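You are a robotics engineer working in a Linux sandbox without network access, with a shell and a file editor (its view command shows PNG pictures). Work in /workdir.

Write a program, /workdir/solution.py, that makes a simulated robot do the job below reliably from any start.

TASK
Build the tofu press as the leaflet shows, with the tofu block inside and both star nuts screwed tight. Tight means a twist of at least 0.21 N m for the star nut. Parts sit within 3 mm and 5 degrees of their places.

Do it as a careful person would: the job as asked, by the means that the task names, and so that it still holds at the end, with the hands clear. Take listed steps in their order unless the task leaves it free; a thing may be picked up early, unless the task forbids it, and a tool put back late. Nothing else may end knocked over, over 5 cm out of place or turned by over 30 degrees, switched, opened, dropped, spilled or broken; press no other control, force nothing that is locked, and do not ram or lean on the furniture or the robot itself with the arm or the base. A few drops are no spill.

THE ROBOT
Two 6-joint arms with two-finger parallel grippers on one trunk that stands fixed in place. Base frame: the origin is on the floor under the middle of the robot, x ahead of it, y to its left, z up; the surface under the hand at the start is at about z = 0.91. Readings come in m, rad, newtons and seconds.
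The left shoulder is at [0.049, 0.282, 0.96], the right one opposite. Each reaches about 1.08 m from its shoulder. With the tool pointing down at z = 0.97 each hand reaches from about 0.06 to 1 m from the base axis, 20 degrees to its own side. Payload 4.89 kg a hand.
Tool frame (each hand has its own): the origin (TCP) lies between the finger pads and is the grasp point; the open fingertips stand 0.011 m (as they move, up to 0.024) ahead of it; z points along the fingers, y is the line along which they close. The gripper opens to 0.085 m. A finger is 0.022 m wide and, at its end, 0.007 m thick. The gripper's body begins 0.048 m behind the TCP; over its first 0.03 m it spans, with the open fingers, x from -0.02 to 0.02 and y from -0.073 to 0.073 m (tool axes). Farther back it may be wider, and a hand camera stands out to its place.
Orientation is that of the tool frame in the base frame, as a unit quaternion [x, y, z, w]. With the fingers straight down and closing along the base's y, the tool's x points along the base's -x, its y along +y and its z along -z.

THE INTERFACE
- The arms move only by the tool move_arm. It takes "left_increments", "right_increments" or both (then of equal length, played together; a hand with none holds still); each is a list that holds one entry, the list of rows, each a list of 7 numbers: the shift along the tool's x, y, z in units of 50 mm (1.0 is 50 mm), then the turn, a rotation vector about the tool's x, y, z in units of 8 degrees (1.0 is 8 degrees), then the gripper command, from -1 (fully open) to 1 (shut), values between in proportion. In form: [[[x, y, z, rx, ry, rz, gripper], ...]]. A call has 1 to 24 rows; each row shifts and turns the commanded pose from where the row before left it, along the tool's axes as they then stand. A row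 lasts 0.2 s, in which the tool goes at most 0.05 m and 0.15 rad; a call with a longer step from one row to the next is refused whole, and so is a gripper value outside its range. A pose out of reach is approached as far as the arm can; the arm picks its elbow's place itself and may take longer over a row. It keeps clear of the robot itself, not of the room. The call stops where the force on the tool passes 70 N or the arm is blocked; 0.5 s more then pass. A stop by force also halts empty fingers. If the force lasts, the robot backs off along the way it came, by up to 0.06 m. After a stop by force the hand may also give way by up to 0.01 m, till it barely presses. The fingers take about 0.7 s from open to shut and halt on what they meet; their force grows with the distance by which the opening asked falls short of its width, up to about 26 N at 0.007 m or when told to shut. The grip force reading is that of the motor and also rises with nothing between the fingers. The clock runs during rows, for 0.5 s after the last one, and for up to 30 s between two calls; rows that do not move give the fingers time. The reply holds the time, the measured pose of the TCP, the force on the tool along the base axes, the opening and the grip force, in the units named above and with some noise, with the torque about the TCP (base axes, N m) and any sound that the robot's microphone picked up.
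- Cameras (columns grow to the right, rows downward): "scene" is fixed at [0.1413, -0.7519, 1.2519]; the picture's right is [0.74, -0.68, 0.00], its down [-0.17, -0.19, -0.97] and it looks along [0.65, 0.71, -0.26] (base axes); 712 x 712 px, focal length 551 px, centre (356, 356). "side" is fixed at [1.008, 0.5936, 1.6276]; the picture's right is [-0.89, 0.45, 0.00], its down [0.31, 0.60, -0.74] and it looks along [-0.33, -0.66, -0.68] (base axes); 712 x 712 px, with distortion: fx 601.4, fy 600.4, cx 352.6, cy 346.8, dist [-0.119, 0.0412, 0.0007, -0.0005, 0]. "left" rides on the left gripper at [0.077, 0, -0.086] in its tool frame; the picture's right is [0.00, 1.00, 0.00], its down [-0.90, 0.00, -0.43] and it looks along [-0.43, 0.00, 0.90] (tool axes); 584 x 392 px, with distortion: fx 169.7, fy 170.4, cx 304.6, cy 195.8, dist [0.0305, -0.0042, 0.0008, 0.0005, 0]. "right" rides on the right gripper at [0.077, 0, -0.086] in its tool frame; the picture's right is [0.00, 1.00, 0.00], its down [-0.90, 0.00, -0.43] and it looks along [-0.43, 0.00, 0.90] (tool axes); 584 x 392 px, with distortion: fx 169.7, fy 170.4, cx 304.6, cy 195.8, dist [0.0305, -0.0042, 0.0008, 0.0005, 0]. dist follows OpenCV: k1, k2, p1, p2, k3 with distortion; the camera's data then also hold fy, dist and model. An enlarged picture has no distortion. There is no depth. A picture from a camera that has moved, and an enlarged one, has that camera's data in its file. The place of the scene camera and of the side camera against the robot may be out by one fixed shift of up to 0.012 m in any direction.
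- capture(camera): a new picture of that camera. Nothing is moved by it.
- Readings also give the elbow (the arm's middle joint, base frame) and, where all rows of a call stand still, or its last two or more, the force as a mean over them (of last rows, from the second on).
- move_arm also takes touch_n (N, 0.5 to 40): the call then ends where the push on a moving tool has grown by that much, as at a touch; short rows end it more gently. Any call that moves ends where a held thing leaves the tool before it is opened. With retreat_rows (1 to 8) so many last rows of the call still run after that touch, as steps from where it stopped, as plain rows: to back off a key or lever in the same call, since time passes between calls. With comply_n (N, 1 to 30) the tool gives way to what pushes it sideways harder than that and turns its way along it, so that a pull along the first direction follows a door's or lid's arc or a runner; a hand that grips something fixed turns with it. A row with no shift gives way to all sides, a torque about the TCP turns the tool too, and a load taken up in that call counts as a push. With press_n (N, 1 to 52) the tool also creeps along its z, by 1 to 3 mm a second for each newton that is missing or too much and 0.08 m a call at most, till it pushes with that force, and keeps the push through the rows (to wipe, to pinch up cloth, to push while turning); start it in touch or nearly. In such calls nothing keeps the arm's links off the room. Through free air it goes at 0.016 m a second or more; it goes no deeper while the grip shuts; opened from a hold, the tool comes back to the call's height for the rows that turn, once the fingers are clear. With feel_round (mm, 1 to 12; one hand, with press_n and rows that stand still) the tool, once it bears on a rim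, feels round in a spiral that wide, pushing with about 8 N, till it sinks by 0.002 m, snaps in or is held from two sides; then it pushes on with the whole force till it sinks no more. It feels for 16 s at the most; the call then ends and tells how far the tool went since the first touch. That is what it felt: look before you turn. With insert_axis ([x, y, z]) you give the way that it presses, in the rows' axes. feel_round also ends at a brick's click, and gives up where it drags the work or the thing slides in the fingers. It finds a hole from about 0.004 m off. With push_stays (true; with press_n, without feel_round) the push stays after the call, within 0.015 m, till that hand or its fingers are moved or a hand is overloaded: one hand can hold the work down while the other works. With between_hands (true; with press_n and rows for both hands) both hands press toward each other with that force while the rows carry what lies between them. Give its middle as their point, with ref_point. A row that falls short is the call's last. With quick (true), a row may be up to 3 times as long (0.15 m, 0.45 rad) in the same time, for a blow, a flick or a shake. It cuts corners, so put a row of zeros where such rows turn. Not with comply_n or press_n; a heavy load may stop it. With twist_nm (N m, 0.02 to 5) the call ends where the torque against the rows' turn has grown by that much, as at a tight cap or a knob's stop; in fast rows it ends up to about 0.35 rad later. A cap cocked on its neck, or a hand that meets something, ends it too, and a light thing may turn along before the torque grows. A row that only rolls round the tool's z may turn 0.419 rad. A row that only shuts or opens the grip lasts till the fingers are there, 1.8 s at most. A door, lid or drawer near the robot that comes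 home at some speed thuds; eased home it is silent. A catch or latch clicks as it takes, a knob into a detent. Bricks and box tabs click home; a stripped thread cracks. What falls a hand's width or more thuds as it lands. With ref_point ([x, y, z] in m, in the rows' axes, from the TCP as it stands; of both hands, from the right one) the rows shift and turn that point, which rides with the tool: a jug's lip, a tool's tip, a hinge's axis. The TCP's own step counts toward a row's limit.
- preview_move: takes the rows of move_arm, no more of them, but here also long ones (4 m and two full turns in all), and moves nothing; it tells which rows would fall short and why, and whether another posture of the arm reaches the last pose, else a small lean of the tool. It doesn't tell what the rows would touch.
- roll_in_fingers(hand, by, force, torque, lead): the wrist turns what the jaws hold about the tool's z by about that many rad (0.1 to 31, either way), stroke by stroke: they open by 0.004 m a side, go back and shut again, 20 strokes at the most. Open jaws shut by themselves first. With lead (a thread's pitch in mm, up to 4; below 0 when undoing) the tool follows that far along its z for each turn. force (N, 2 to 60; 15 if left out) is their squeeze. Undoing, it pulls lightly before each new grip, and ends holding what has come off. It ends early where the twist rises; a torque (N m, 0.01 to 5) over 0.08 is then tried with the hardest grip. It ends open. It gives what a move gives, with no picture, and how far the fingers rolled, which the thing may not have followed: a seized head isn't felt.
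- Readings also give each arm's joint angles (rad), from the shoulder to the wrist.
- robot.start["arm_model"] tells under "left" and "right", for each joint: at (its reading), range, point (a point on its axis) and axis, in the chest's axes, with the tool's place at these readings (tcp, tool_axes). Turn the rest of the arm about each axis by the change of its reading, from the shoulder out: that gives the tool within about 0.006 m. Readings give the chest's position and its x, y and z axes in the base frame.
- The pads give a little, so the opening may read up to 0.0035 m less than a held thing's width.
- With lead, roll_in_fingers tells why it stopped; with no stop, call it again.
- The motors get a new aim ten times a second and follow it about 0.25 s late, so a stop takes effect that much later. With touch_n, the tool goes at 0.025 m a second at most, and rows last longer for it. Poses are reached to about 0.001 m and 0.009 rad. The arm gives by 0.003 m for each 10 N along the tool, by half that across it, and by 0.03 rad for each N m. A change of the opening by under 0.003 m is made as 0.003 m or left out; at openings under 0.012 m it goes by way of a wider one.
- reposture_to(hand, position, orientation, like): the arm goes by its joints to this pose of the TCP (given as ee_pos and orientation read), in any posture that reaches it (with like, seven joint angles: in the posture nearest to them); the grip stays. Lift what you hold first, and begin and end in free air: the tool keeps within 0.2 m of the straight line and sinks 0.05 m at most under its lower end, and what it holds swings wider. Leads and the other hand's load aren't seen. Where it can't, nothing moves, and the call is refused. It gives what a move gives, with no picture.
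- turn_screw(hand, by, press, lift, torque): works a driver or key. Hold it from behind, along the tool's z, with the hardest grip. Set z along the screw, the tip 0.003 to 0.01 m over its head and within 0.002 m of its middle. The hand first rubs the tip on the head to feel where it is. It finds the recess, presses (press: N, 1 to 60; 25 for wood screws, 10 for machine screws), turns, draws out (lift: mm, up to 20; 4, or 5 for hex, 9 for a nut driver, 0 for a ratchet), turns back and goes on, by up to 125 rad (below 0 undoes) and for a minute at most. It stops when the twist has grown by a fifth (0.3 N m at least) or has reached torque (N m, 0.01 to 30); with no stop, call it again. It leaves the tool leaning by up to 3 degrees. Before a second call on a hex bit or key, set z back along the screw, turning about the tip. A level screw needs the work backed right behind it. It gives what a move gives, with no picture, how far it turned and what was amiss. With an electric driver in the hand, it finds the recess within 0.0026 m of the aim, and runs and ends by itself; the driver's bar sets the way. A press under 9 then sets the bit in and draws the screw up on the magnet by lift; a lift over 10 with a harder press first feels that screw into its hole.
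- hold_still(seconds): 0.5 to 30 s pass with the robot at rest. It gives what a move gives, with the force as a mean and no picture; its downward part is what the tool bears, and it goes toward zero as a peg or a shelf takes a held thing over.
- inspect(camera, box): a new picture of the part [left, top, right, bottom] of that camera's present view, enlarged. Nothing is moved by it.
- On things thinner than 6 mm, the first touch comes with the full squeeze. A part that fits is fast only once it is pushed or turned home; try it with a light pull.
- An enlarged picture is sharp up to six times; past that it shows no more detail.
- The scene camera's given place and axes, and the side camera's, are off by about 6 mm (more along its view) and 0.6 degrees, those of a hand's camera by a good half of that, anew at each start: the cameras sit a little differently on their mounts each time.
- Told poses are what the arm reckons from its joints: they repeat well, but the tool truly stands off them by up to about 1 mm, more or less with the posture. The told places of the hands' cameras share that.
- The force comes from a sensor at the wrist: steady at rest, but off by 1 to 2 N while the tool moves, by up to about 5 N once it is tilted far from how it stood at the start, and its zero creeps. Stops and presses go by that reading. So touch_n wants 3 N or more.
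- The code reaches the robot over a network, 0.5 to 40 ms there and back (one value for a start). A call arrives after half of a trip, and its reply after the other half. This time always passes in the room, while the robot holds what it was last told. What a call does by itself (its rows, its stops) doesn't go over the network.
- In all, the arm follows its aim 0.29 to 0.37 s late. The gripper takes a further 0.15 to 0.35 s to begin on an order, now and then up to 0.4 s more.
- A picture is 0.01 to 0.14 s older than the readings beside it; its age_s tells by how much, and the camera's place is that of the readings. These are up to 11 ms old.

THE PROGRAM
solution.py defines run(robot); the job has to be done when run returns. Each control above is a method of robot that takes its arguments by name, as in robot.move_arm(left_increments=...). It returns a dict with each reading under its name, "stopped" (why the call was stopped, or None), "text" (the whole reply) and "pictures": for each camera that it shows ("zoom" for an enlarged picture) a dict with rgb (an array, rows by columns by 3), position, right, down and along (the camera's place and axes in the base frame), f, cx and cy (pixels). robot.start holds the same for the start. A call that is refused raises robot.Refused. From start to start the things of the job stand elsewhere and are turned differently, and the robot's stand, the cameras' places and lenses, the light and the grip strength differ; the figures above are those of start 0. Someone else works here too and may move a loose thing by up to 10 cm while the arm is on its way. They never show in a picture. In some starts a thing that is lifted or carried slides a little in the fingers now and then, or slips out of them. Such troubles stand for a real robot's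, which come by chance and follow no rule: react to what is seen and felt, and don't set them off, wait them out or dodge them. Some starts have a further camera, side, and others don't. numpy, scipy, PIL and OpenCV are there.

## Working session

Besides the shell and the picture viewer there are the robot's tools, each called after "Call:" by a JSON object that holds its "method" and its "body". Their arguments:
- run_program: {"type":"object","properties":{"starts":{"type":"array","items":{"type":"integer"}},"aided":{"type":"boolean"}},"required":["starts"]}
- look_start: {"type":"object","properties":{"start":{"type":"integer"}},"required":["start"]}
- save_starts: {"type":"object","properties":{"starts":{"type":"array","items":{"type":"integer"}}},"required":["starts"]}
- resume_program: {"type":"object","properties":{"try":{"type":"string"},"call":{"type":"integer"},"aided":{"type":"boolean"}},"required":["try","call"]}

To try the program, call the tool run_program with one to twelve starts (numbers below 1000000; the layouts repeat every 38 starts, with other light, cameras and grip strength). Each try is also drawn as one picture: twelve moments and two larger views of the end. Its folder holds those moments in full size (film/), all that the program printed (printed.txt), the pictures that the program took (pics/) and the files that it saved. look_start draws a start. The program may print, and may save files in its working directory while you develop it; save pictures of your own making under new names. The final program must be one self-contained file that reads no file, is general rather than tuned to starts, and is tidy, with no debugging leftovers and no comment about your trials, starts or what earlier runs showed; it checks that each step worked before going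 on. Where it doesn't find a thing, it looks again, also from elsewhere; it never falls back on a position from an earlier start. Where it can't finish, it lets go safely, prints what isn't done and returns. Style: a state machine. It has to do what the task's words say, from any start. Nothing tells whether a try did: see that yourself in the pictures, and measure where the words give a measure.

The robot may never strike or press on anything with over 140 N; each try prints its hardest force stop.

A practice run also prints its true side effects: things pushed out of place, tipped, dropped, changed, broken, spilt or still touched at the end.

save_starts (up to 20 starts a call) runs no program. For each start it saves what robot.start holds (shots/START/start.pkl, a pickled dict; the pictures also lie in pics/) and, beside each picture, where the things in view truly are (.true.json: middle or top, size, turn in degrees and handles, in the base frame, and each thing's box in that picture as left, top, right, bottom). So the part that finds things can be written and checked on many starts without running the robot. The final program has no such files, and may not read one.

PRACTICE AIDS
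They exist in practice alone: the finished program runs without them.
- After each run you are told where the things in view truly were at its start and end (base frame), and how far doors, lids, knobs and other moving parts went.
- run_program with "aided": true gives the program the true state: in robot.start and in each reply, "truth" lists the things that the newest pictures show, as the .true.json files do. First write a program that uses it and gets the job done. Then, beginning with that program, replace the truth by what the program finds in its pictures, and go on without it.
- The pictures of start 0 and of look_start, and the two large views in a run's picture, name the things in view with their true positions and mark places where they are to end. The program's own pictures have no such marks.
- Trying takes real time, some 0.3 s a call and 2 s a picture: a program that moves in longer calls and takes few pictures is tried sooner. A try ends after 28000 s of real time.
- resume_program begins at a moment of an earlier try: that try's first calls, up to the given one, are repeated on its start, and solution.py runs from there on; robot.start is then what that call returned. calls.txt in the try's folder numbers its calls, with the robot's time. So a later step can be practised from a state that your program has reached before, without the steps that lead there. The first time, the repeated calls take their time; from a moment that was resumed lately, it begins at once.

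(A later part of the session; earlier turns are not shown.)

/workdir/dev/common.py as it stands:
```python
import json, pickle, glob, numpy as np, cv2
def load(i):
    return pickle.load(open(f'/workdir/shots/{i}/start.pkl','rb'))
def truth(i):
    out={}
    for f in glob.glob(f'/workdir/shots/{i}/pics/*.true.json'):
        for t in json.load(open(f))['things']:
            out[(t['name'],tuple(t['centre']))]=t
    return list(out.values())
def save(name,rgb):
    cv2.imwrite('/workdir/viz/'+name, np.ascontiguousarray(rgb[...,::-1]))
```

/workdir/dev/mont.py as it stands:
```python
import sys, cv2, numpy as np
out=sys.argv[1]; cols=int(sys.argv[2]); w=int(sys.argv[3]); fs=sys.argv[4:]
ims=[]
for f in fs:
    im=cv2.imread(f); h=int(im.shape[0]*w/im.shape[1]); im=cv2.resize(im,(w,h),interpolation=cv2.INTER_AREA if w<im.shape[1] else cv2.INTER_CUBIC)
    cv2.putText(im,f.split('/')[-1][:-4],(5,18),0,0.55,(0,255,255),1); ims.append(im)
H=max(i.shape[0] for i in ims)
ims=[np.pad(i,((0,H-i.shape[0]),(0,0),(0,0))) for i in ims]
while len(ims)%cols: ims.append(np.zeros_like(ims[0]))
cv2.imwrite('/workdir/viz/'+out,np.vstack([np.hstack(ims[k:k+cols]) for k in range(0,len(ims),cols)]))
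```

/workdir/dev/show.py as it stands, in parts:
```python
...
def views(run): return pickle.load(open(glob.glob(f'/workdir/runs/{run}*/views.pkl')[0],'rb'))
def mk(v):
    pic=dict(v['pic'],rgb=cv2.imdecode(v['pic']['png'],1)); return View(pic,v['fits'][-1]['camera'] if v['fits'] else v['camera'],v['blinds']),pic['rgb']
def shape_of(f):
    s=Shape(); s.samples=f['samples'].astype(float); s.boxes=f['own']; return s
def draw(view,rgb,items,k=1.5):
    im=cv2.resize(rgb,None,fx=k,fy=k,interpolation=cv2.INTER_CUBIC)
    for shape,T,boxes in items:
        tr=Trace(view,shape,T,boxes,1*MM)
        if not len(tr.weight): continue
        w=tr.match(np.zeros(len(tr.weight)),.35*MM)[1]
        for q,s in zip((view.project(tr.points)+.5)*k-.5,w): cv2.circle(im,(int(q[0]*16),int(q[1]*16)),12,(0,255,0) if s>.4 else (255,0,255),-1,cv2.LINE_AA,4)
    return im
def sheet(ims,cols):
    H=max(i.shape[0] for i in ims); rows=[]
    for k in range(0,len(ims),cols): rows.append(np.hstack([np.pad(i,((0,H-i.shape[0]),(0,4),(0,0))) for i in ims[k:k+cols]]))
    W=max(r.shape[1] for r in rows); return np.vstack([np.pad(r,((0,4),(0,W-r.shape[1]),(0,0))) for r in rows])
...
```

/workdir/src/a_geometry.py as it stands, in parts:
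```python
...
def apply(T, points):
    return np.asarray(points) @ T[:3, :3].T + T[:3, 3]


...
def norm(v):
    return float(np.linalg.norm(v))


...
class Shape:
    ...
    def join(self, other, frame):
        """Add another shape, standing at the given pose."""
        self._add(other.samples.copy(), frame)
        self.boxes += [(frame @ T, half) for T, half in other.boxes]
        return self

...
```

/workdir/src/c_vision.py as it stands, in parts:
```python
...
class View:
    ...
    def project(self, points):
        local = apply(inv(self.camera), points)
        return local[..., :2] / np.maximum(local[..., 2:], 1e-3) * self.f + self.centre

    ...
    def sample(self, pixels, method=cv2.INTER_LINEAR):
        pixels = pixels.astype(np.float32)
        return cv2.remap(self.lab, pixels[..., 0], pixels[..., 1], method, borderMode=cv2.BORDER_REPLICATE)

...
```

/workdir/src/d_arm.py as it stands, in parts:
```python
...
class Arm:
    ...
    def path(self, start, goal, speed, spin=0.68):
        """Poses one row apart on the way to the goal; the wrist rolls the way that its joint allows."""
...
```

```bash
cd /workdir; cat src/g_job.py
```

```text
from f_plan import *  # build:drop


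# ---------------------------------------------------------------------------
# The job, as a state machine
# ---------------------------------------------------------------------------

State = enum.Enum("State", "SURVEY PLAN FIND PULL FETCH CARRY INSERT SCREW TIGHTEN CHECK RECOVER GIVE_UP FINISH DONE")

LOOKOUTS = [(0.43, -0.17), (0.8, 0.1), (0.6, 0.0), (0.9, 0.25), (0.4, 0.1), (0.7, -0.25), (0.65, 0.3), (0.35, -0.3)]
TRIES = 7
TIGHT = 0.42

NEAR = np.array([3 * MM, 3 * MM, 1 * MM, 0.1 * DEG, 0.1 * DEG, 2 * DEG])
GRIPPED = np.array([8 * MM, 1.5 * MM, 8 * MM, 0.3 * DEG, 6 * DEG, 0.5 * DEG])
SEARCH = [(0, 0), (0, 0), (0, 1), (0, -1), (1, 0), (-1, 0), (1, 1), (-1, -1), (1, -1), (-1, 1)]


def foot(kind):
    """The two ends of a part's underside."""
    return np.array([[-0.5, 0, 0], [0.5, 0, 0]]) * kind.size


class Job:
    def __init__(self, robot):
        self.arms = [Arm(robot, "right"), Arm(robot, "left")]
        self.cameras = {arm: Camera(arm) for arm in self.arms}
        self.scene = Scene()
        self.planner = Planner(self.scene, self.arms)
        self.parked = set()
        self.step = self.tries = 0
        self.part = self.plan = self.pull = None
        self.built = []

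    arm = property(lambda self: self.arms[0])
    camera = property(lambda self: self.cameras[self.arm])
    base = property(lambda self: self.scene.first(BASE))
    kind = property(lambda self: LEAFLET[self.step])

    def run(self):
        state = State.SURVEY
        while state is not State.DONE:
            try:
                state = getattr(self, "on_" + state.name.lower())()
            except (Trouble, self.arm.robot.Refused) as trouble:
                print(f"{state.name.lower()}: {trouble}")
                self.tries += 1
                state = (State.DONE if state in (State.GIVE_UP, State.FINISH) else
                         State.RECOVER if self.tries < TRIES else State.GIVE_UP)

    # -- Arms and cameras ---------------------------------------------------

    def park(self, arm):
        if arm not in self.parked:
            spot = arm.shoulder + [0.31, math.copysign(0.34, arm.shoulder[1]), 0.29]
            arm.travel(shift(*spot) @ downward(math.pi), TRANSIT)
            self.parked.add(arm)

    def use(self, arm):
        """Work with this arm from now on; the other one stands aside."""
        self.arms.sort(key=lambda other: other is not arm)
        self.park(self.arms[1])
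        self.parked.discard(arm)

    def overlook(self, spot, kinds):
        """Look down on a spot from high up and scan for these kinds. Tells the parts seen."""
        target = np.array([spot[0], spot[1], COUNTER])
        options = [(arm, self.cameras[arm].vantage(target, 0.42, math.pi)) for arm in self.arms]
        options = [(arm, T) for arm, T in options if T is not None]
        if not options:
            return []
        arm, T = min(options, key=lambda option: option[1][2, 2] + 0.05 * self.arms.index(option[0]))
        self.use(arm)
        arm.opening = OPENING
        arm.travel(T, TRANSIT)
        return self.scene.scan(self.camera.look(target + np.c_[circle(0.27), np.zeros(24)]), kinds)

    def calibrate(self):
        """Look at the base with the wrist turned three ways, to learn how the camera sits."""
        base, views = self.base, []
        target = apply(base.pose, [0, 0, DECK * MM])
        outward = math.atan2(*(target - self.arm.shoulder)[1::-1])
        for turned, aside in ((180, 0), (70, 0.05), (290, -0.05)):
            T = self.camera.vantage(target + base.pose[:3, 0] * aside, 0.27, outward + turned * DEG)
            if T is not None:
                self.arm.opening = OPENING
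                self.arm.travel(T, TRANSIT)
                views.append(self.camera.look(base.points, 15))
        base.put(self.camera.calibrate(views, self.scene.shape(base), base.pose, self.scene.boxes(base)), None)

    def locate(self, view, part, reach):
        """Refresh a resting part's pose from a view. Tells how far it moved, or None if it isn't there."""
        result = self.scene.measure(view, part, reach)
        if result.support < 0.42 or result.seen < 0.15:
            return None
        moved = np.linalg.norm(apply(result.pose, foot(part.kind)) - apply(part.pose, foot(part.kind)), axis=1).max()
        part.put(result.pose, part.carrier)
        return moved

    def approach(self, part, hold):
        """Bring the open fingers over a part and look. Tells whether it is still about where it was."""
        arm = self.arm
        arm.opening = hold.width + OPEN_BY
        lift = part.kind.size[2] - part.kind.grip.height * MM + 30 * MM
        for _ in range(3):
            arm.travel(arm.within_reach(shift(z=lift) @ part.pose @ hold.tool, 6 * MM), TRANSIT)
            things = [part.carrier, part] if part.carrier else [part]
            view = self.camera.look(np.vstack([thing.points for thing in things]), 20)
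            moved = [self.locate(view, thing, reach) for thing, reach in zip(things, (12 * MM, 3 * MM))]
            if None in moved:
                return False
            if sum(moved) < 6 * MM:
                return True
        return False

    def seize(self, part, hold):
        """Go down round a part and shut the fingers on it."""
        arm, goal = self.arm, part.pose @ hold.tool
        arm.move(shift(z=part.kind.size[2] - part.kind.grip.height * MM + 8 * MM) @ goal, speed=CARRY)
        if arm.feel(goal, SLOW):
            raise Trouble(f"the fingers met something on the way to the {part.kind.name}")
        arm.grip(part.kind.grip.squeeze * MM)
        if not part.kind.grip.squeeze and abs(arm.gap - hold.width) > 3.5 * MM:
            raise Trouble(f"the fingers missed the {part.kind.name}")

    def let_go(self, width, lift):
        self.arm.grip(width + RELEASE_BY)
        self.arm.move(self.arm.within_reach(shift(z=lift) @ self.arm.aim, 3 * MM), speed=SLOW * 2)

    # -- Placing ------------------------------------------------------------

    def free_seats(self):
        return [seat for seat in self.kind.seats
                if not any(part.kind is self.kind and norm((part.local - seat)[:2, 3]) < 20 * MM for part in self.built)]

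    def observe(self, reach):
        """Look at the held part and the press in one picture. Tells the pose at which the part would sit."""
        part, base, scene = self.part, self.base, self.scene
        near = np.linalg.norm(base.points - part.pose[:3, 3], axis=1) < (1 if reach > 3 * MM else 0.12)
        view = self.camera.look(np.vstack([base.points[near], part.points]))
        tool = view.camera @ inv(self.camera.mount)
        pivot = shift(*inv(part.local)[:3, 3])
        held = [fit(view, part.kind.shape, tool @ part.local, (), r, GRIPPED, pivot, UPRIGHT) for r in (MM, 9 * MM)]
        held = held[held[1].support > held[0].support + 0.05]
        if held.support < 0.25:
            raise Trouble(f"the {part.kind.name} is not in the fingers")
        part.local = inv(tool) @ held.pose
        press = scene.measure(view, base, reach, NEAR)
        if press.support < 0.3:
            raise Trouble("the press is not where it was")
        base.put(shift(*press.pose[:2, 3], COUNTER) @ turn(z=heading(press.pose)), None)
        seat = self.plan.seat
        if part.kind is SHORT:
            seat = self.crossing(view, press.pose)
        return press.pose @ seat

    def crossing(self, view, base):
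        """The seat of a short board, from where the long boards' notches truly are."""
        notches = []
        for board in self.scene.riders(self.base, LONG):
            result = fit(view, LONG.shape, base @ board.local, self.scene.boxes(board), MM, FLAT / 20)
            ends = apply(inv(base) @ result.pose, [[-NOTCH_X * MM, 0, 0], [NOTCH_X * MM, 0, 0]])
            notches.append(min(ends, key=lambda end: norm(end - self.plan.seat[:3, 3])))
        line, middle = notches[1] - notches[0], np.mean(notches, 0)
        yaw = heading(self.plan.seat)
        return shift(*middle[:2], DECK * MM) @ turn(z=yaw + wrap(math.atan2(line[1], line[0]) - yaw, math.pi))

    def tool_for(self, seat, height):
        """The tool's pose that holds the part over its seat, its underside at this height on the base."""
        return shift(z=height - self.plan.seat[2, 3]) @ seat @ inv(self.part.local)

    def height(self):
        return self.part.pose[2, 3] - COUNTER

    def line_up(self, offset=(0, 0)):
        """Hover just over the entry, as exactly as the pictures and the arm allow."""
        arm, kind, part = self.arm, self.kind, self.part
        seat = self.base.pose @ self.plan.seat
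        arm.move(self.tool_for(seat, kind.entry + 4 * HOVER), speed=CARRY)
        if arm.feel(self.tool_for(seat, kind.entry + HOVER), SLOW):
            arm.move(shift(z=4 * HOVER) @ arm.aim, speed=SLOW)
        for _ in range(3):
            seat = self.observe(3 * MM) @ shift(*np.multiply(offset, kind.play))
            goal = self.tool_for(seat, kind.entry + HOVER)
            error = untwist(inv(arm.pose) @ goal)
            rough = norm(error[:3]) > 2 * MM or norm(error[3:]) > 0.8 * DEG
            if rough:
                arm.move(goal, speed=SLOW)
            arm.settle(goal, apply(part.local, foot(kind)), 0.45 * kind.play)
            if not rough:
                break

    # -- States -------------------------------------------------------------

    def on_survey(self):
        for spot in LOOKOUTS + [None]:
            kinds = [kind for kind in (BASE, RACK, GRID, TOFU, LID, BAR, NUT)
                     if sum(part.kind is kind for part in self.scene.parts) < max(1, len(kind.seats))]
            if not kinds:
                self.planner.note_kit()
                return State.PLAN
            if spot is None:
                raise Trouble("not found: " + ", ".join(kind.name for kind in kinds))
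            self.overlook(spot, kinds)

    def on_plan(self):
        if self.step == len(LEAFLET):
            return State.FINISH
        parts = [part for part in self.scene.parts if part.kind is self.kind and part not in self.built]
        self.part = max(parts, key=lambda part: (part.carrier is self.base, norm(part.pose[:2, 3])))
        seats = self.free_seats()
        if self.kind is NUT:
            seats = [max(seats, key=lambda seat: norm((self.base.pose @ seat)[:2, 3]))]
        self.plan = self.planner.plan(self.part, seats, self.arms)
        if not self.plan or self.plan.cost > 12:
            self.pull = self.planner.pull(self.part, seats, self.arms)
            if self.pull and (not self.plan or self.pull.cost < self.plan.cost):
                return State.PULL
        if not self.plan:
            raise Trouble(f"no way to take the {self.kind.name}")
        return State.FETCH

    def on_find(self):
        thing = self.part.carrier or self.part
        for spot in [thing.pose[:2, 3]] + sorted(LOOKOUTS, key=lambda spot: norm(spot - thing.pose[:2, 3])):
            if thing in self.overlook(spot, [thing.kind]):
                return State.PLAN
        raise Trouble(f"the {thing.kind.name} was not found")

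    def on_pull(self):
        pull, hold = self.pull, self.pull.hold
        self.use(hold.arm)
        if not self.camera.calibrated:
            self.calibrate()
        if not self.approach(pull.handle, hold):
            self.part = pull.handle
            raise Trouble(f"the {pull.thing.kind.name} is not where it was")
        self.seize(pull.handle, hold)
        start = self.arm.aim
        self.arm.play([slid(pull, share) @ start for share in np.linspace(0, 1, 17)[1:]], touch_n=14)
        pull.thing.put(self.arm.pose @ inv(start) @ pull.thing.pose, None)
        pull.thing.put(shift(*pull.thing.pose[:2, 3], COUNTER) @ turn(z=heading(pull.thing.pose)), None)
        self.let_go(hold.width, 50 * MM)
        self.locate(self.camera.look(pull.thing.points, 15), pull.thing, 8 * MM)
        return State.PLAN

    def on_fetch(self):
        part, plan = self.part, self.plan
        self.use(plan.arm)
        if not self.camera.calibrated:
            self.calibrate()
        if not self.approach(part, plan):
            raise Trouble(f"the {part.kind.name} is not where it was")
        self.seize(part, plan)
        lift = part.kind.size[2] + 6 * MM if part.carrier else 20 * MM
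        part.put(part.pose, self.arm)
        part.local[:3, 3] -= part.local[:3, 1] * (part.local[:3, 3] @ part.local[:3, 1])
        self.arm.move(shift(z=12 * MM) @ self.arm.aim, speed=SLOW)
        self.arm.move(self.arm.within_reach(shift(z=lift - 12 * MM) @ self.arm.aim, 3 * MM), speed=CARRY)
        return State.CARRY

    def on_carry(self):
        arm = self.arm
        goal = arm.within_reach(self.tool_for(self.base.pose @ self.plan.seat, HEADROOM - COUNTER))
        arm.travel(goal, goal[2, 3], CARRY)
        self.observe(10 * MM)
        return State.SCREW if self.kind is NUT else State.INSERT

    def on_insert(self):
        arm, kind, part = self.arm, self.kind, self.part
        lowest = lowest_carry(kind)
        for offset in SEARCH:
            self.line_up(offset)
            stopped = arm.feel(shift(z=lowest + 0.3 * MM - self.height()) @ arm.aim, CREEP)
            if self.height() < lowest + 2 * MM:
                if kind.play < 0.8 * MM:
                    self.observe(MM)
                if apply(part.pose, foot(kind))[:, 2].max() < COUNTER + lowest + 2.5 * MM:
                    break
            arm.move(shift(z=kind.entry + 2 * HOVER - self.height()) @ arm.aim, speed=SLOW)
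        else:
            raise Trouble(f"the {kind.name} does not go in")
        part.put(self.base.pose @ self.plan.seat, self.base)
        self.let_go(self.plan.width, 30 * MM)
        return State.CHECK

    def on_screw(self):
        arm = self.arm
        self.line_up()
        arm.play([arm.aim] * 8, press_n=6)
        if abs(self.height() - STUD_TOP * MM) > 2 * MM:
            raise Trouble("the nut does not sit on its stud")
        self.part.put(self.base.pose @ self.plan.seat, self.base)
        for _ in range(4):
            if arm.call("roll_in_fingers", by=31, lead=1.25, torque=0.22):
                return State.TIGHTEN
        raise Trouble("the nut turns without coming down")

    def on_tighten(self):
        """Bear down on the nut, so that the press can't turn on the counter, and twist."""
        arm = self.arm
        arm.grip(0)
        rest = arm.read("wrist_torque")[2]
        arm.move(shift(z=-6 * MM) @ arm.aim, speed=CREEP)
        for _ in range(30):
            arm.play([arm.aim @ turn(z=3 * DEG)])
            if arm.read("wrist_torque")[2] - rest > TIGHT:
                self.let_go(arm.gap + 8 * MM, 40 * MM)
                return State.CHECK
        raise Trouble("the nut does not get tight")

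    def on_check(self):
        part, base, arm = self.part, self.base, self.arm
        arm.move(arm.within_reach(shift(z=max(0.0, TRANSIT - arm.aim[2, 3])) @ arm.aim))
        T = self.camera.vantage((part.pose[:3, 3] + base.pose[:3, 3]) / 2, 0.27, heading(arm.aim))
        arm.opening = OPENING
        arm.move(arm.aim if T is None else T)
        view = self.camera.look(np.vstack([base.points, part.points]))
        if self.locate(view, base, 4 * MM) is None:
            raise Trouble("the press is not where it was")
        boxes = self.scene.boxes(part)
        if part.kind is NUT:
            part.put(max((fit(view, NUT.shape, part.pose @ turn(z=a * DEG), boxes, 3 * MM) for a in (-20, 0, 20)),
                         key=lambda result: result.support).pose, base)
        fits = [fit(view, part.kind.shape, part.pose, boxes, r, LOOSE, axes=UPRIGHT) for r in (MM, 8 * MM)]
        result = fits[fits[1].support > fits[0].support + 0.05]
        corners = lattice(part.kind.shape.boxes)
        off = np.abs(apply(result.pose, corners) - apply(part.pose, corners)).max(0)
        part.put(result.pose, base)
        if result.support < 0.35 or off[2] > 2.5 * MM or off.max() > 4 * MM:
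            raise Trouble(f"the {part.kind.name} does not sit in its place")
        part.local = shift(*part.local[:2, 3], self.plan.seat[2, 3]) @ turn(z=heading(part.local))
        self.built.append(part)
        self.step, self.tries = self.step + 1, 0
        return State.PLAN

    def on_recover(self):
        if self.part is None:
            return State.SURVEY
        if self.part.carrier is self.arm:
            return State.GIVE_UP
        self.let_go(self.arm.gap, 40 * MM)
        return State.FIND

    def on_give_up(self):
        print("Not done: " + ", ".join(kind.name for kind in LEAFLET[self.step:]))
        return State.DONE

    def on_finish(self):
        self.park(self.arm)
        print("The press is built.")
        return State.DONE


def run(robot):
    Job(robot).run()
```

```bash
cd /workdir; head -70 runs/021*/log.txt | cut -c1-200; python3 dev/show.py 021 5 6 7 8; ls runs/021*; ls runs/021*/film
```

```text
[0] == SURVEY step 0 right sim 0 real 0 cpu 1
[3]      v0 scan base r6 sup 0.71 seen 0.94 d [ 2.98 -0.65 -0.    0.    0.    0.42] [0.606, -0.016, 0.91]
[3]      v0 scan drain grid r6 sup 0.72 seen 1.00 d [ 0.22  0.45 -0.    0.   -0.   -1.9 ] [0.39, -0.25, 0.91]
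[3]      v0 scan drain grid r6 sup 0.48 seen 0.98 d [ 3.74 -2.68  0.    0.    0.    0.78] [0.695, -0.461, 0.91]
[3]      v0 scan drain grid r6 sup 0.46 seen 0.95 d [ 2.63 -1.97  0.    0.    0.    1.5 ] [0.704, -0.475, 0.91]
[3]      v0 scan drain grid r6 sup 0.57 seen 1.00 d [ 0.2  -0.96 -0.    0.    0.    1.33] [0.377, -0.257, 0.91]
[3]      v0 scan tofu r6 sup 0.78 seen 1.00 d [ 0.39  1.02  0.    0.    0.   -1.17] [0.393, -0.043, 0.915]
[3]      v0 scan lid r6 sup 0.78 seen 1.00 d [-0.99  0.24 -0.   -0.   -0.    0.32] [0.461, -0.143, 0.91]
[3]      v0 scan lid r6 sup 0.47 seen 0.85 d [ 6.49  1.92 -0.   -0.    0.    3.2 ] [0.697, -0.442, 0.91]
[3]      v0 scan lid r6 sup 0.54 seen 1.00 d [-0.52 -1.1  -0.   -0.   -0.   -1.88] [0.39, -0.249, 0.91]
[3]      v0 scan bar r6 sup 0.70 seen 1.00 d [ 0.66  1.47 -0.    0.    0.   -0.1 ] [0.513, 0.105, 0.91]
[3]      v0 scan bar r6 sup 0.57 seen 0.55 d [ 4.76 -0.44 -0.    0.   -0.   -1.  ] [0.722, -0.438, 0.91]
[3]      v0 scan star nut r6 sup 0.63 seen 1.00 d [-0.34  0.36 -0.    0.    0.    2.18] [0.356, -0.148, 0.91]
[3]      v0 scan star nut r6 sup 0.63 seen 1.00 d [-1.38 -0.5  -0.   -0.    0.    0.81] [0.291, -0.169, 0.91]
[3]      v0 scan star nut r6 sup 0.47 seen 1.00 d [ 1.73  1.67 -0.   -0.    0.   -1.51] [0.655, -0.492, 0.91]
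[5]      v1 scan rack r6 sup 0.59 seen 0.98 d [-0.33  1.8  -0.    0.   -0.   -1.58] [0.738, 0.146, 0.91]
[5] == PLAN step 0 right sim 14.4 real 19 cpu 8
[5]    plan long board right cost 4.8 tool [ 8.38 -0.   55.02] tilt 20 seat [ 0. 34. 14.]
[5] == FETCH step 0 right sim 14.4 real 20 cpu 9
[12]      v2 calibrate base r8 sup 0.69 seen 0.98 d [ 0.56 -2.59 -2.01  0.15 -0.26 -0.08] 
[12]      v3 calibrate base r8 sup 0.70 seen 1.00 d [ 3.95  1.53 -1.76 -0.02 -0.02 -0.12] 
[12]      v4 calibrate base r8 sup 0.71 seen 1.00 d [ 6.19 -4.1  -1.68  0.05 -0.12 -0.08] 
[12]      v2 calibrate base r2 sup 0.69 seen 0.98 d [-0.13  0.15 -0.23  0.16 -0.22  0.02] 
[12]      v3 calibrate base r2 sup 0.70 seen 1.00 d [-0.02 -0.09  0.02  0.01 -0.06 -0.03] 
[12]      v4 calibrate base r2 sup 0.71 seen 1.00 d [ 0.13  0.01  0.1   0.01 -0.12  0.02] 
[12]      v2 calibrate base r1 sup 0.69 seen 0.98 d [-0.13  0.15 -0.23  0.16 -0.22  0.02] 
[12]      v3 calibrate base r1 sup 0.70 seen 1.00 d [-0.   -0.1   0.02  0.   -0.04 -0.03] 
[12]      v4 calibrate base r1 sup 0.71 seen 1.00 d [ 0.13  0.01  0.1   0.02 -0.12  0.02] 
[12]    mount right [ 1.55  3.64 -0.27  0.03 -0.06  0.16] base [0.6094, -0.0142] 45.7962156813071
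[15]      v5 locate rack r12 sup 0.70 seen 0.83 d [-3.08  0.27  0.   -0.   -0.   -0.01] 
[15]      v5 locate long board r3 sup 0.73 seen 1.00 d [ 0.04  0.08  0.    0.   -0.    0.01] 
[17]      feel False short [ 0.48 -0.5  -1.02] F [-1.6 -1.   0. ] M [ 0.13 -0.21  0.01]
[18]      grip 0.0 gap 0.0101 33.3
[20] == CARRY step 0 right sim 52.1 real 54 cpu 10
[22]      v6 observe long board r1 sup 0.61 seen 0.98 d [-0.64 -0.1  -0.36 -0.09  1.61  0.14] 
[22]      v6 observe long board r9 sup 0.61 seen 0.98 d [-0.63 -0.1  -0.36 -0.09  1.58  0.14] 
[22]      v6 observe base r10 sup 0.72 seen 0.61 d [ 0.34 -0.67 -0.9  -0.04  0.01  0.12] 
[22]      part in seat [ -0.37  -0.88 145.36  -0.19   1.58  -0.25] in hand [-0.82  0.01  0.69  0.    1.76  0.01]
[22] == INSERT step 0 right sim 56.1 real 60 cpu 10
[24]      feel False short [ 0.01  0.22 -0.69] F [-1.2 -1.  -0.2] M [ 0.11 -0.14  0.04]
[25]      v7 observe long board r1 sup 0.60 seen 0.98 d [-1.19 -0.05  0.78 -0.01  2.29 -0.05] 
[25]      v7 observe long board r9 sup 0.61 seen 0.96 d [-1.24 -0.06  0.84  0.01  2.37 -0.08] 
[25]      v7 observe base r3 sup 0.68 seen 0.56 d [-0.29  0.26  0.08 -0.01 -0.03  0.02] 
[25]      part in seat [-1.64  0.16  8.51  0.03  2.23 -0.34] in hand [-1.99 -0.04  1.5  -0.01  4.05 -0.04]
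[33]      settle 7 calls, miss [[0.13, 0.23, 0.08], [0.09, 0.27, -0.09]]
[34]      v8 observe long board r1 sup 0.58 seen 0.98 d [-0.28 -0.02 -0.06 -0.01  0.24  0.05] 
[34]      v8 observe long board r9 sup 0.58 seen 0.98 d [-0.29 -0.02 -0.06 -0.01  0.25  0.05] 
[34]      v8 observe base r3 sup 0.67 seen 0.57 d [ 0.21  0.22  0.02  0.01 -0.04  0.04] 
[34]      part in seat [ 0.15  0.29  8.49 -0.13  0.16  0.03] in hand [-2.28 -0.06  1.45 -0.02  4.29  0.01]
[41]      settle 7 calls, miss [[0.06, -0.18, -0.51], [-0.11, -0.01, 0.11]]
[42]    ! move_arm stopped in row 6 (right hand): the force on the tool changed by as much as was asked; the commanded pose now lies on the row's line, as far along as the tool got {} rF [-1.6, -0.3, 
[42]      feel True short [0.49 1.34 4.54] F [-1.6 -0.3  0.2] M [ 0.12 -0.18  0.04]
[45]      feel False short [ 0.16 -0.35 -0.21] F [-2.   0.1  0.1] M [ 0.23 -0.01  0.14]
[46]      v9 observe long board r1 sup 0.60 seen 0.94 d [ 0.03 -0.05  0.02 -0.   -0.14 -0.03] 
[46]      v9 observe long board r9 sup 0.60 seen 0.94 d [ 0.03 -0.05  0.02 -0.   -0.14 -0.03] 
[46]      v9 observe base r3 sup 0.68 seen 0.58 d [ 0.4  -0.56  0.2  -0.01 -0.02  0.1 ] 
[46]      part in seat [ 0.84 -0.25  8.07  0.   -0.52 -0.01] in hand [-2.24 -0.11  1.47 -0.03  4.16 -0.02]
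[57]      settle 11 calls, miss [[0.07, -0.06, 0.76], [-0.15, 0.15, 0.05]]
[58]    ! move_arm stopped in row 7 (right hand): the force on the tool changed by as much as was asked; the commanded pose now lies on the row's line, as far along as the tool got {} rF [-0.5, -0.3, 
[58]      feel True short [-0.47 -0.32  4.58] F [-0.5 -0.3  1.9] M [ 0.23 -0.11  0.09]
[61]    ! move_arm stopped in row 4 (right hand): the force on the tool changed by as much as was asked; the commanded pose now lies on the row's line, as far along as the tool got {} rF [0.5, 0.1, 1.
[61]      feel True short [ 0.55 -0.59  2.13] F [0.5 0.1 1.4] M [ 0.1  -0.04  0.06]
[63]      v10 observe long board r1 sup 0.61 seen 0.98 d [-0.13  0.07 -0.05 -0.    0.17  0.01] 
[63]      v10 observe long board r9 sup 0.61 seen 0.98 d [-0.13  0.07 -0.04 -0.    0.18  0.01] 
[63]      v10 observe base r3 sup 0.69 seen 0.58 d [ 0.92 -0.37  0.03 -0.02 -0.03  0.32] 
[63]      part in seat [ 1.29  1.09 20.02  0.29 -0.24 -0.36] in hand [-2.37 -0.04  1.44 -0.03  4.32 -0.01]
[73]      settle 9 calls, miss [[-0.07, 0.1, 0.76], [-0.16, 0.18, -0.34]]
[74]      v11 observe long board r1 sup 0.61 seen 0.94 d [-0.03 -0.12 -0.02 -0.04 -0.14 -0.16] 
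[74]      v11 observe long board r9 sup 0.61 seen 0.94 d [-0.01 -0.11 -0.02 -0.04 -0.16 -0.16] 
[74]      v11 observe base r3 sup 0.69 seen 0.57 d [ 1.09 -0.71  0.11  0.   -0.02  0.24] 
calls.txt
film
film.png
log.txt
pics
printed.txt
solution.py
views.pkl
00_0s.png
01_19s.png
02_45s.png
03_67s.png
04_84s.png
05_102s.png
06_121s.png
07_143s.png
08_168s.png
09_207s.png
10_244s.png
11_272s.png
```

View /workdir/viz/m.png

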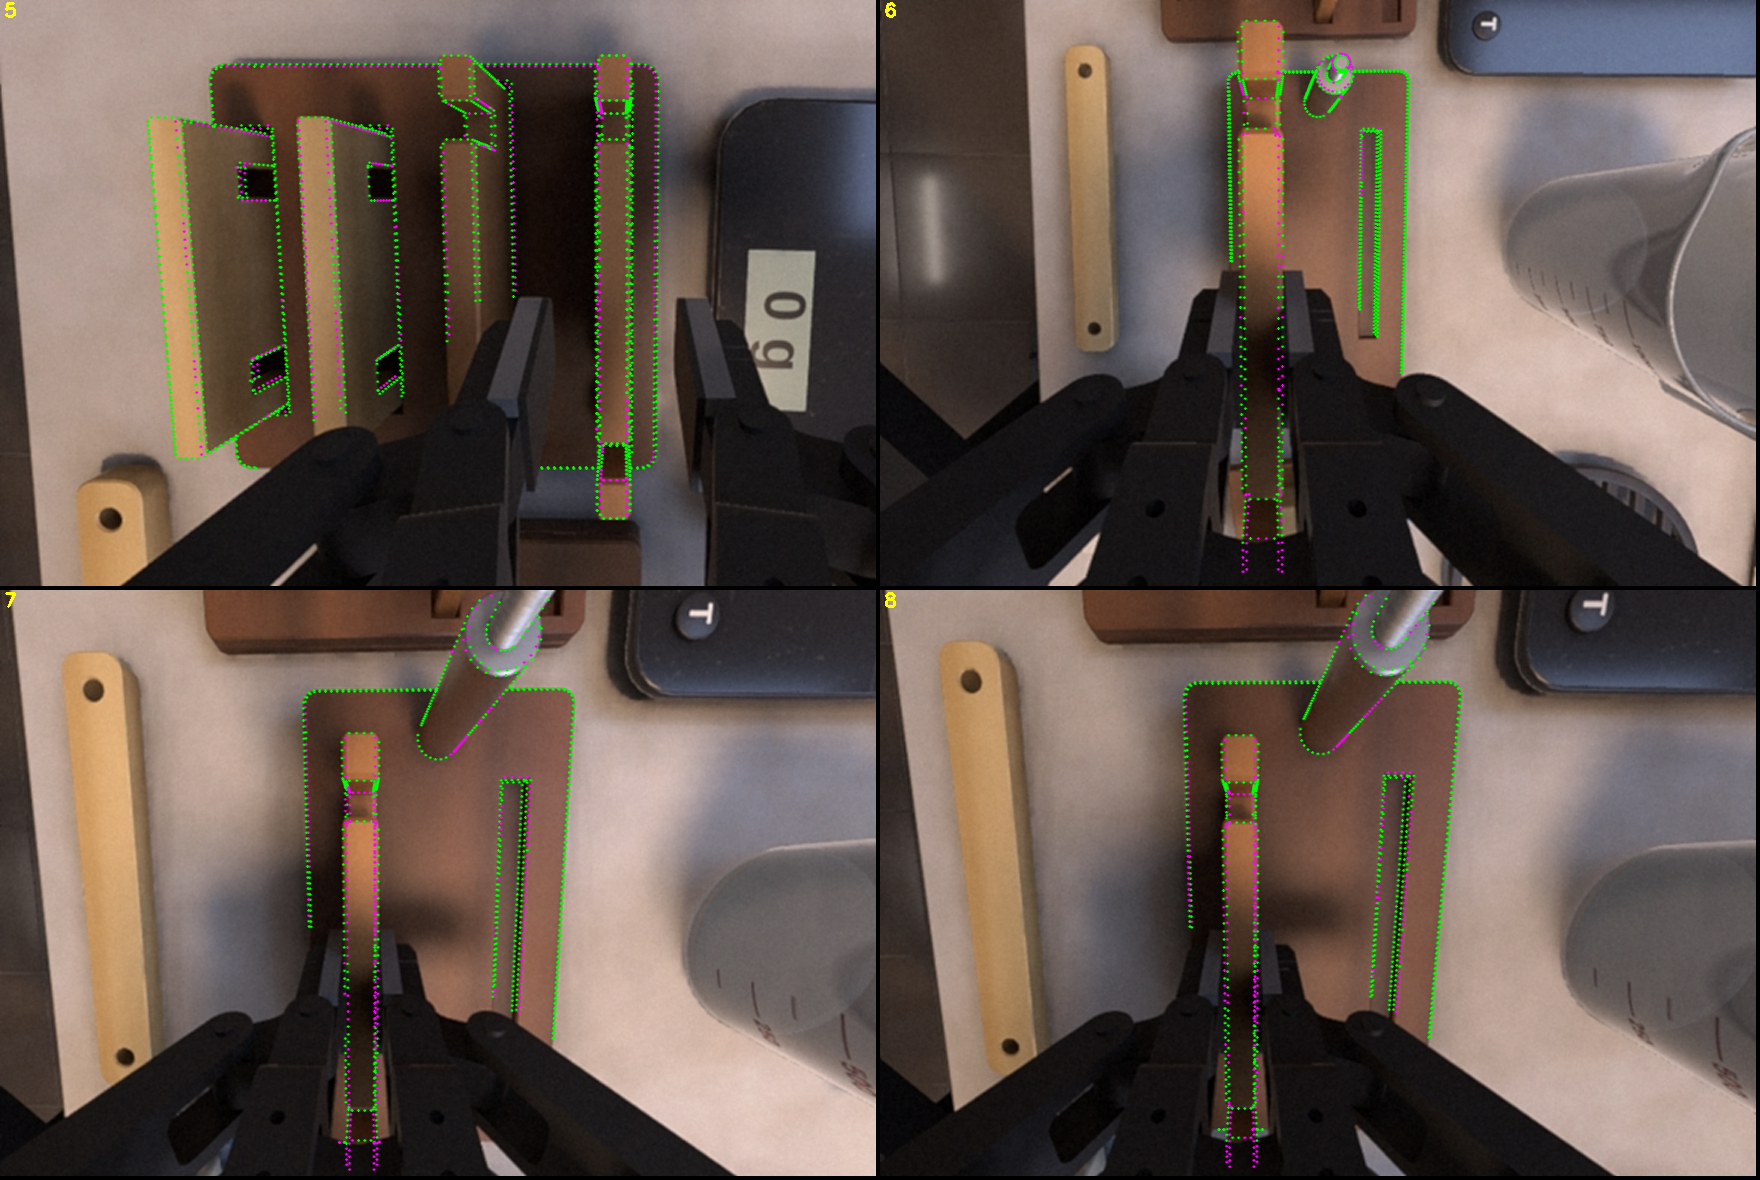

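```bash
cd /workdir; cat > dev/z1.py <<'E'
import sys; sys.path[:0]=['/workdir/src','/workdir/dev']
from show import *
V=views('021'); ims=[]
for n in (6,7,8):
    v=V[n]; view,rgb=mk(v)
    g=(255*(rgb/255.)**0.45).astype(np.uint8)
    f=[f for f in v['fits'] if f['name']=='long board'][0]
    a=draw(view,g,[],2.5); 
    c=int(view.project(f['T'][:3,3])[0]*2.5)
    ims.append(a[:,c-140:c+140]); ims.append(draw(view,g,[(shape_of(f),f['result'][0],[])],2.5)[:,c-140:c+140])
save('m.png',sheet(ims,6))
E
python3 dev/z1.py; python3 dev/mont.py viz/f.png 2 900 runs/021*/film/03_67s.png runs/021*/film/04_84s.png
```

```text
(no output)
```

View /workdir/viz/m.png

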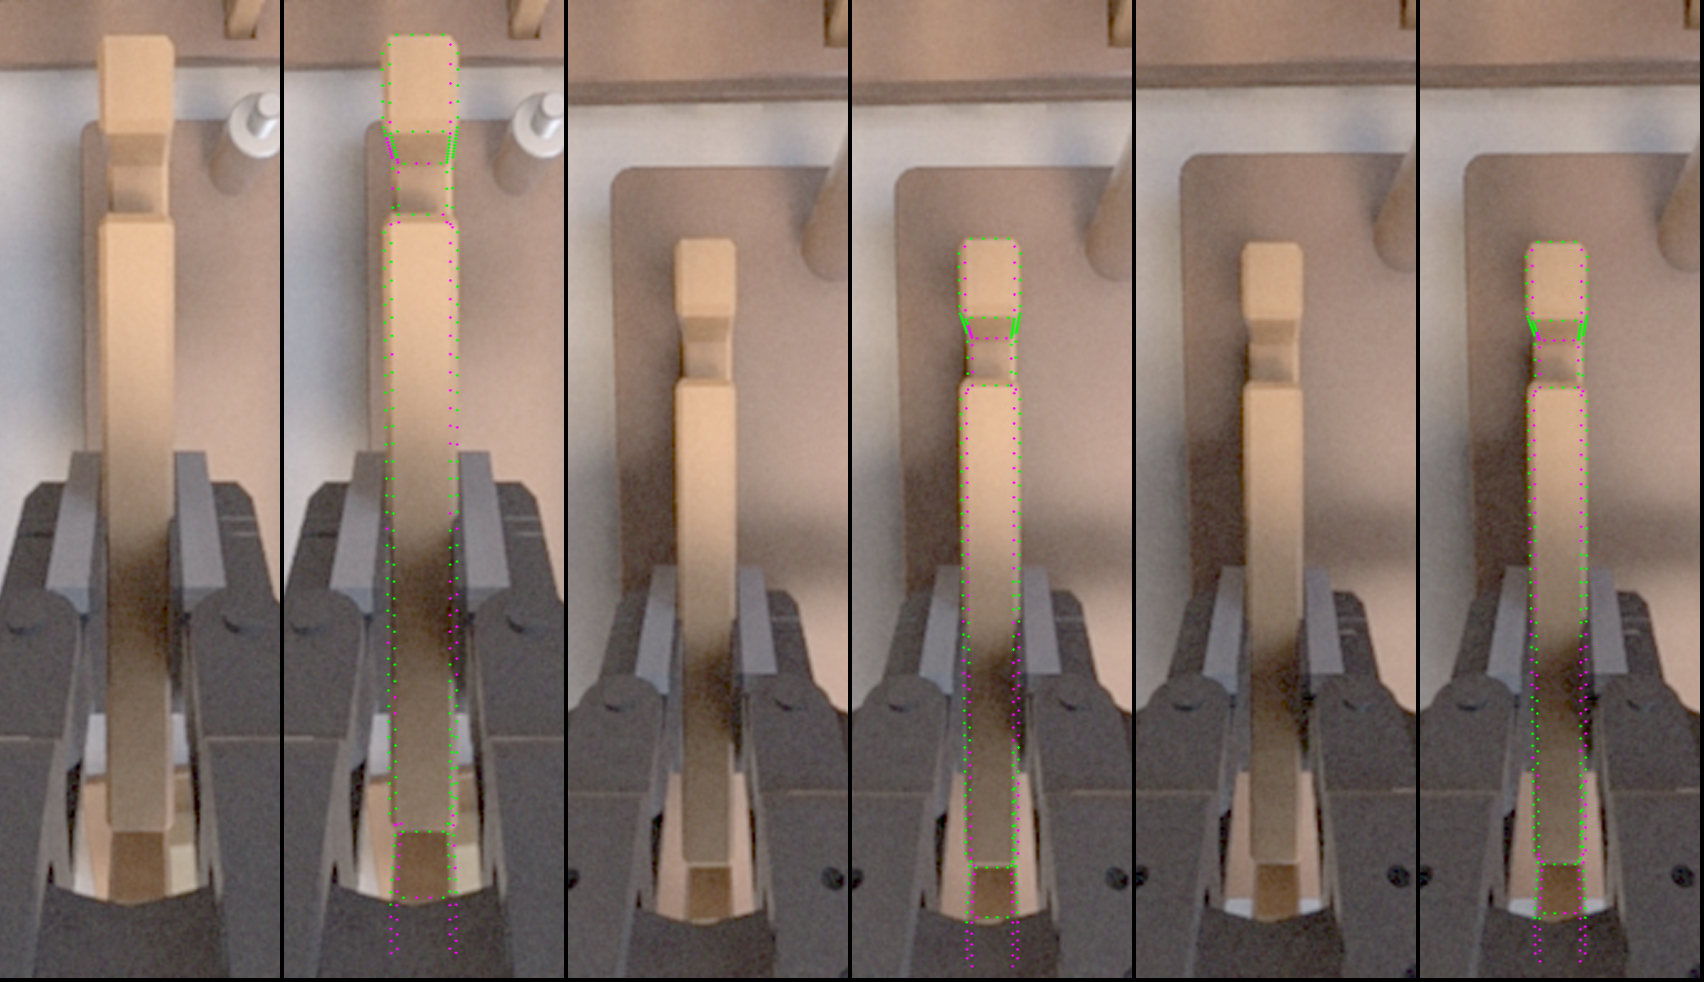

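View /workdir/viz/f.png

```text
The path /workdir/viz/f.png does not exist. Please provide a valid path.
```

```bash
cd /workdir; cat dev/mont.py dev/common.py; cat runs/021*/printed.txt | head -20; python3 - <<'E'
from PIL import Image
import glob
for f in sorted(glob.glob('/workdir/runs/021*/film/*.png'))[:2]: print(f, Image.open(f).size)
E
python3 dev/mont.py f.png 2 800 runs/021*/film/03_67s.png runs/021*/film/04_84s.png; ls viz | head -50
```

```text
import sys, cv2, numpy as np
out=sys.argv[1]; cols=int(sys.argv[2]); w=int(sys.argv[3]); fs=sys.argv[4:]
ims=[]
for f in fs:
    im=cv2.imread(f); h=int(im.shape[0]*w/im.shape[1]); im=cv2.resize(im,(w,h),interpolation=cv2.INTER_AREA if w<im.shape[1] else cv2.INTER_CUBIC)
    cv2.putText(im,f.split('/')[-1][:-4],(5,18),0,0.55,(0,255,255),1); ims.append(im)
H=max(i.shape[0] for i in ims)
ims=[np.pad(i,((0,H-i.shape[0]),(0,0),(0,0))) for i in ims]
while len(ims)%cols: ims.append(np.zeros_like(ims[0]))
cv2.imwrite('/workdir/viz/'+out,np.vstack([np.hstack(ims[k:k+cols]) for k in range(0,len(ims),cols)]))
import json, pickle, glob, numpy as np, cv2
def load(i):
    return pickle.load(open(f'/workdir/shots/{i}/start.pkl','rb'))
def truth(i):
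    out={}
    for f in glob.glob(f'/workdir/shots/{i}/pics/*.true.json'):
        for t in json.load(open(f))['things']:
            out[(t['name'],tuple(t['centre']))]=t
    return list(out.values())
def save(name,rgb):
    cv2.imwrite('/workdir/viz/'+name, np.ascontiguousarray(rgb[...,::-1]))
insert: the long board does not go in
Not done: long board, long board, short board, short board, drain grid, tofu, lid, bar, star nut, star nut
/workdir/runs/021_start33/film/00_0s.png (640, 400)
/workdir/runs/021_start33/film/01_19s.png (640, 400)
a.png
b.png
ba0.png
ba1.png
ba10.png
ba11.png
ba12.png
ba13.png
ba14.png
ba15.png
ba16.png
ba17.png
ba18.png
ba19.png
ba2.png
ba20.png
ba21.png
ba22.png
ba23.png
ba24.png
ba25.png
ba26.png
ba27.png
ba28.png
ba29.png
ba3.png
ba30.png
ba31.png
ba32.png
ba33.png
ba34.png
ba35.png
ba36.png
ba37.png
ba38.png
ba39.png
ba4.png
ba40.png
ba41.png
ba42.png
ba5.png
ba6.png
ba7.png
ba8.png
ba9.png
f.png
m.png
m2.png
scene0.png
scene12.png
```

View /workdir/viz/f.png

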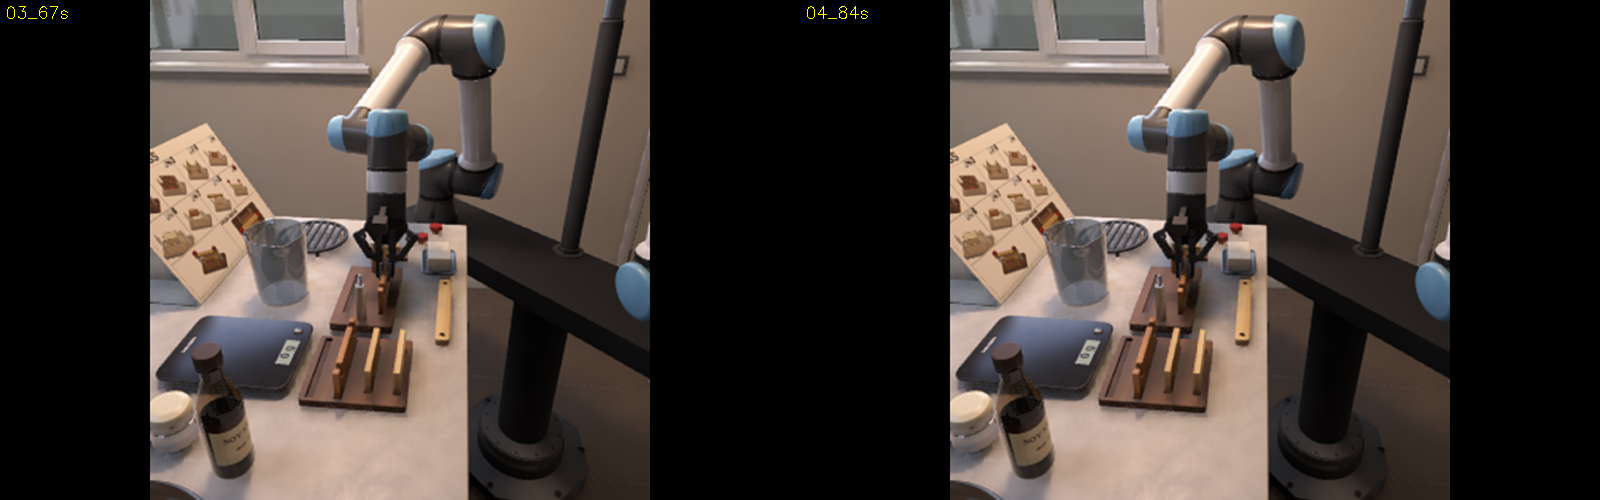

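```bash
cd /workdir; cat > dev/z2.py <<'E'
import sys; sys.path[:0]=['/workdir/src','/workdir/dev']
from show import *
V=views('021')
f0=[f for f in V[6]['fits'] if f['name']=='long board'][0]
rel=inv(f0['camera'])@f0['T']   # prior in camera frame
for n in range(6,len(V)):
    v=V[n]; view,rgb=mk(v)
    T=view.camera@rel
    xs=np.arange(-75,75,.05); out=[]
    prof=np.mean([view.sample(view.project(apply(T,np.c_[xs,xs*0+y,xs*0+56]*MM))[None],cv2.INTER_CUBIC)[0] for y in (-2,-1,0,1,2)],0)
    g=np.linalg.norm(np.gradient(ndimage.gaussian_filter1d(prof,3,axis=0),axis=0),axis=1)*20
    pk=[i for i in range(1,len(g)-1) if g[i]>g[i-1] and g[i]>=g[i+1] and g[i]>2.5]
    print(n,' '.join(f'{xs[i]:.2f}({g[i]:.0f})' for i in pk))
print(apply(inv(f0['T']),f0['camera'][:3,3])/MM)
E
python3 dev/z2.py
```

```text
6 -67.50(31) -56.75(5) -54.90(20) -50.55(9) -49.55(3) -47.25(8) -44.30(23) -43.05(23) -18.75(3) -16.65(3) -13.20(3) -12.35(3) -11.70(3) -11.25(3) -0.70(3) 0.30(4) 2.25(4) 3.70(3) 4.65(3) 44.70(15) 56.00(12)
7 -67.50(24) -56.90(4) -54.85(18) -50.55(8) -47.75(4) -47.40(4) -46.95(5) -46.65(5) -44.40(15) -43.15(19) -16.70(3) -16.40(3) -15.75(3) -14.90(3) -14.50(3) -13.15(3) -12.75(3) -1.65(3) -0.40(3) 0.90(3) 1.30(3) 1.80(3) 2.25(3) 2.75(3) 3.10(4) 3.60(3) 4.10(3) 4.55(4) 43.75(9) 44.90(16) 54.90(6) 56.15(15)
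8 -67.50(24) -56.65(3) -54.95(16) -50.55(6) -48.30(5) -47.90(5) -47.00(4) -46.65(4) -44.10(15) -43.20(18) -1.00(3) -0.50(3) -0.15(3) 0.40(3) 0.85(3) 1.25(3) 1.80(3) 2.25(3) 2.70(4) 3.05(3) 3.55(3) 44.65(11) 54.80(3) 55.80(9) 56.10(9)
9 -67.60(29) -55.00(19) -50.75(5) -47.75(5) -47.35(5) -46.95(5) -46.10(3) -45.60(3) -44.35(15) -43.90(15) -43.35(20) -21.55(3) -0.50(3) -0.15(3) 0.35(3) 0.85(3) 1.80(4) 2.20(4) 2.65(4) 44.60(10) 56.15(10)
10 -67.70(27) -56.75(3) -55.05(17) -50.75(5) -48.45(5) -46.75(3) -44.60(15) -43.30(19) -28.40(3) -21.75(3) -1.05(3) -0.60(3) 0.35(4) 0.70(4) 1.30(4) 1.60(4) 2.20(4) 2.60(4) 4.85(3) 21.90(3) 43.40(5) 44.60(14) 55.80(10)
11 -67.80(27) -55.15(20) -50.85(5) -48.85(5) -48.55(5) -47.15(3) -46.80(3) -44.60(14) -44.30(14) -43.35(19) -23.35(3) -22.95(3) -21.65(3) 0.70(3) 1.10(4) 2.55(4) 2.95(4) 3.90(3) 43.40(8) 44.45(17) 54.55(8) 56.00(14)
12 -67.85(30) -55.20(18) -50.50(3) -47.90(5) -47.60(5) -44.55(15) -43.55(20) -22.20(3) -20.35(3) -19.95(3) -1.15(3) -0.75(3) -0.20(3) 0.10(3) 0.65(3) 1.55(4) 2.00(3) 2.50(3) 3.00(3) 3.40(3) 3.95(3) 4.40(3) 43.15(5) 44.25(17) 54.45(8) 55.90(16)
13 -67.95(27) -55.20(17) -50.90(3) -47.85(5) -44.80(12) -44.45(12) -43.50(18) -26.05(3) -22.40(3) -20.10(3) 0.10(3) 0.45(3) 1.85(5) 2.30(4) 43.00(6) 44.25(17) 54.40(5) 55.95(12)
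14 -67.95(28) -55.30(17) -50.80(3) -48.20(7) -44.80(13) -44.45(12) -43.50(19) -25.95(3) 1.50(5) 1.85(5) 2.90(3) 3.25(3) 43.00(6) 44.25(17) 54.40(5) 55.95(12)
15 -68.00(29) -55.25(18) -51.00(7) -49.15(5) -48.95(5) -48.40(4) -48.00(4) -47.55(4) -47.15(4) -44.65(14) -43.60(21) -24.95(3) -22.70(3) -0.50(3) 1.45(4) 2.30(3) 2.70(3) 3.25(3) 3.75(3) 42.85(4) 43.90(12) 54.10(5) 56.00(12)
16 -68.20(30) -55.45(20) -51.10(4) -48.50(3) -48.05(3) -47.60(4) -47.25(4) -45.00(14) -44.75(14) -43.70(21) -28.85(3) -24.85(3) -23.00(3) -22.65(3) -22.10(3) -21.80(3) -1.00(3) -0.60(3) 0.95(4) 1.30(5) 1.75(5) 2.25(5) 2.65(5) 42.70(9) 43.80(19) 53.95(4) 56.00(12)
17 -68.25(32) -55.50(20) -51.25(7) -49.35(5) -49.05(5) -48.50(4) -48.10(4) -47.75(4) -45.05(14) -44.70(15) -43.80(21) -27.10(3) -23.60(3) -23.15(3) -22.80(3) -21.30(3) -20.95(3) -0.75(3) -0.35(3) 0.15(3) 0.70(3) 1.15(4) 1.50(4) 2.10(4) 2.50(4) 2.95(4) 3.45(4) 42.50(7) 43.75(18) 48.05(3) 48.30(3) 53.95(4) 56.05(12)
18 -68.30(30) -55.70(19) -51.25(7) -49.40(5) -49.00(5) -47.65(3) -45.15(15) -44.70(14) -43.90(19) -23.10(3) -22.80(3) -0.70(3) -0.40(3) 0.15(3) 0.60(3) 1.60(4) 2.00(4) 2.45(3) 3.00(3) 3.45(4) 42.35(10) 43.45(20) 53.50(4) 56.05(11)
19 -68.40(28) -57.70(4) -55.65(18) -51.40(4) -49.15(5) -48.00(3) -47.55(3) -45.10(15) -44.05(17) -27.50(3) -22.80(3) -1.35(3) -1.00(3) 0.55(4) 0.80(4) 2.35(3) 2.80(4) 42.20(6) 43.35(16) 53.45(5) 56.00(12)
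20 -68.45(29) -55.80(20) -52.60(3) -51.35(4) -48.60(4) -48.25(4) -47.80(4) -45.25(15) -44.80(16) -44.30(20) -22.40(3) -21.95(3) -20.15(3) -1.80(3) -1.40(3) -0.90(3) -0.50(3) 0.60(4) 0.95(4) 1.40(4) 1.90(3) 2.35(3) 2.75(3) 4.30(3) 42.10(10) 43.25(20) 53.35(5) 56.00(12) 56.35(11)
21 -68.50(30) -55.90(18) -51.65(6) -49.60(5) -49.15(4) -48.70(4) -48.30(4) -47.85(4) -47.40(3) -45.25(14) -44.30(19) -25.05(3) -23.75(3) -23.35(3) -21.45(3) -21.10(3) -1.75(3) -1.45(3) -1.00(3) 0.90(4) 1.40(4) 1.90(3) 2.40(3) 2.85(4) 41.85(6) 43.15(16) 53.00(5) 53.20(5) 55.95(12)
[-30.39   1.53 161.4 ]
```

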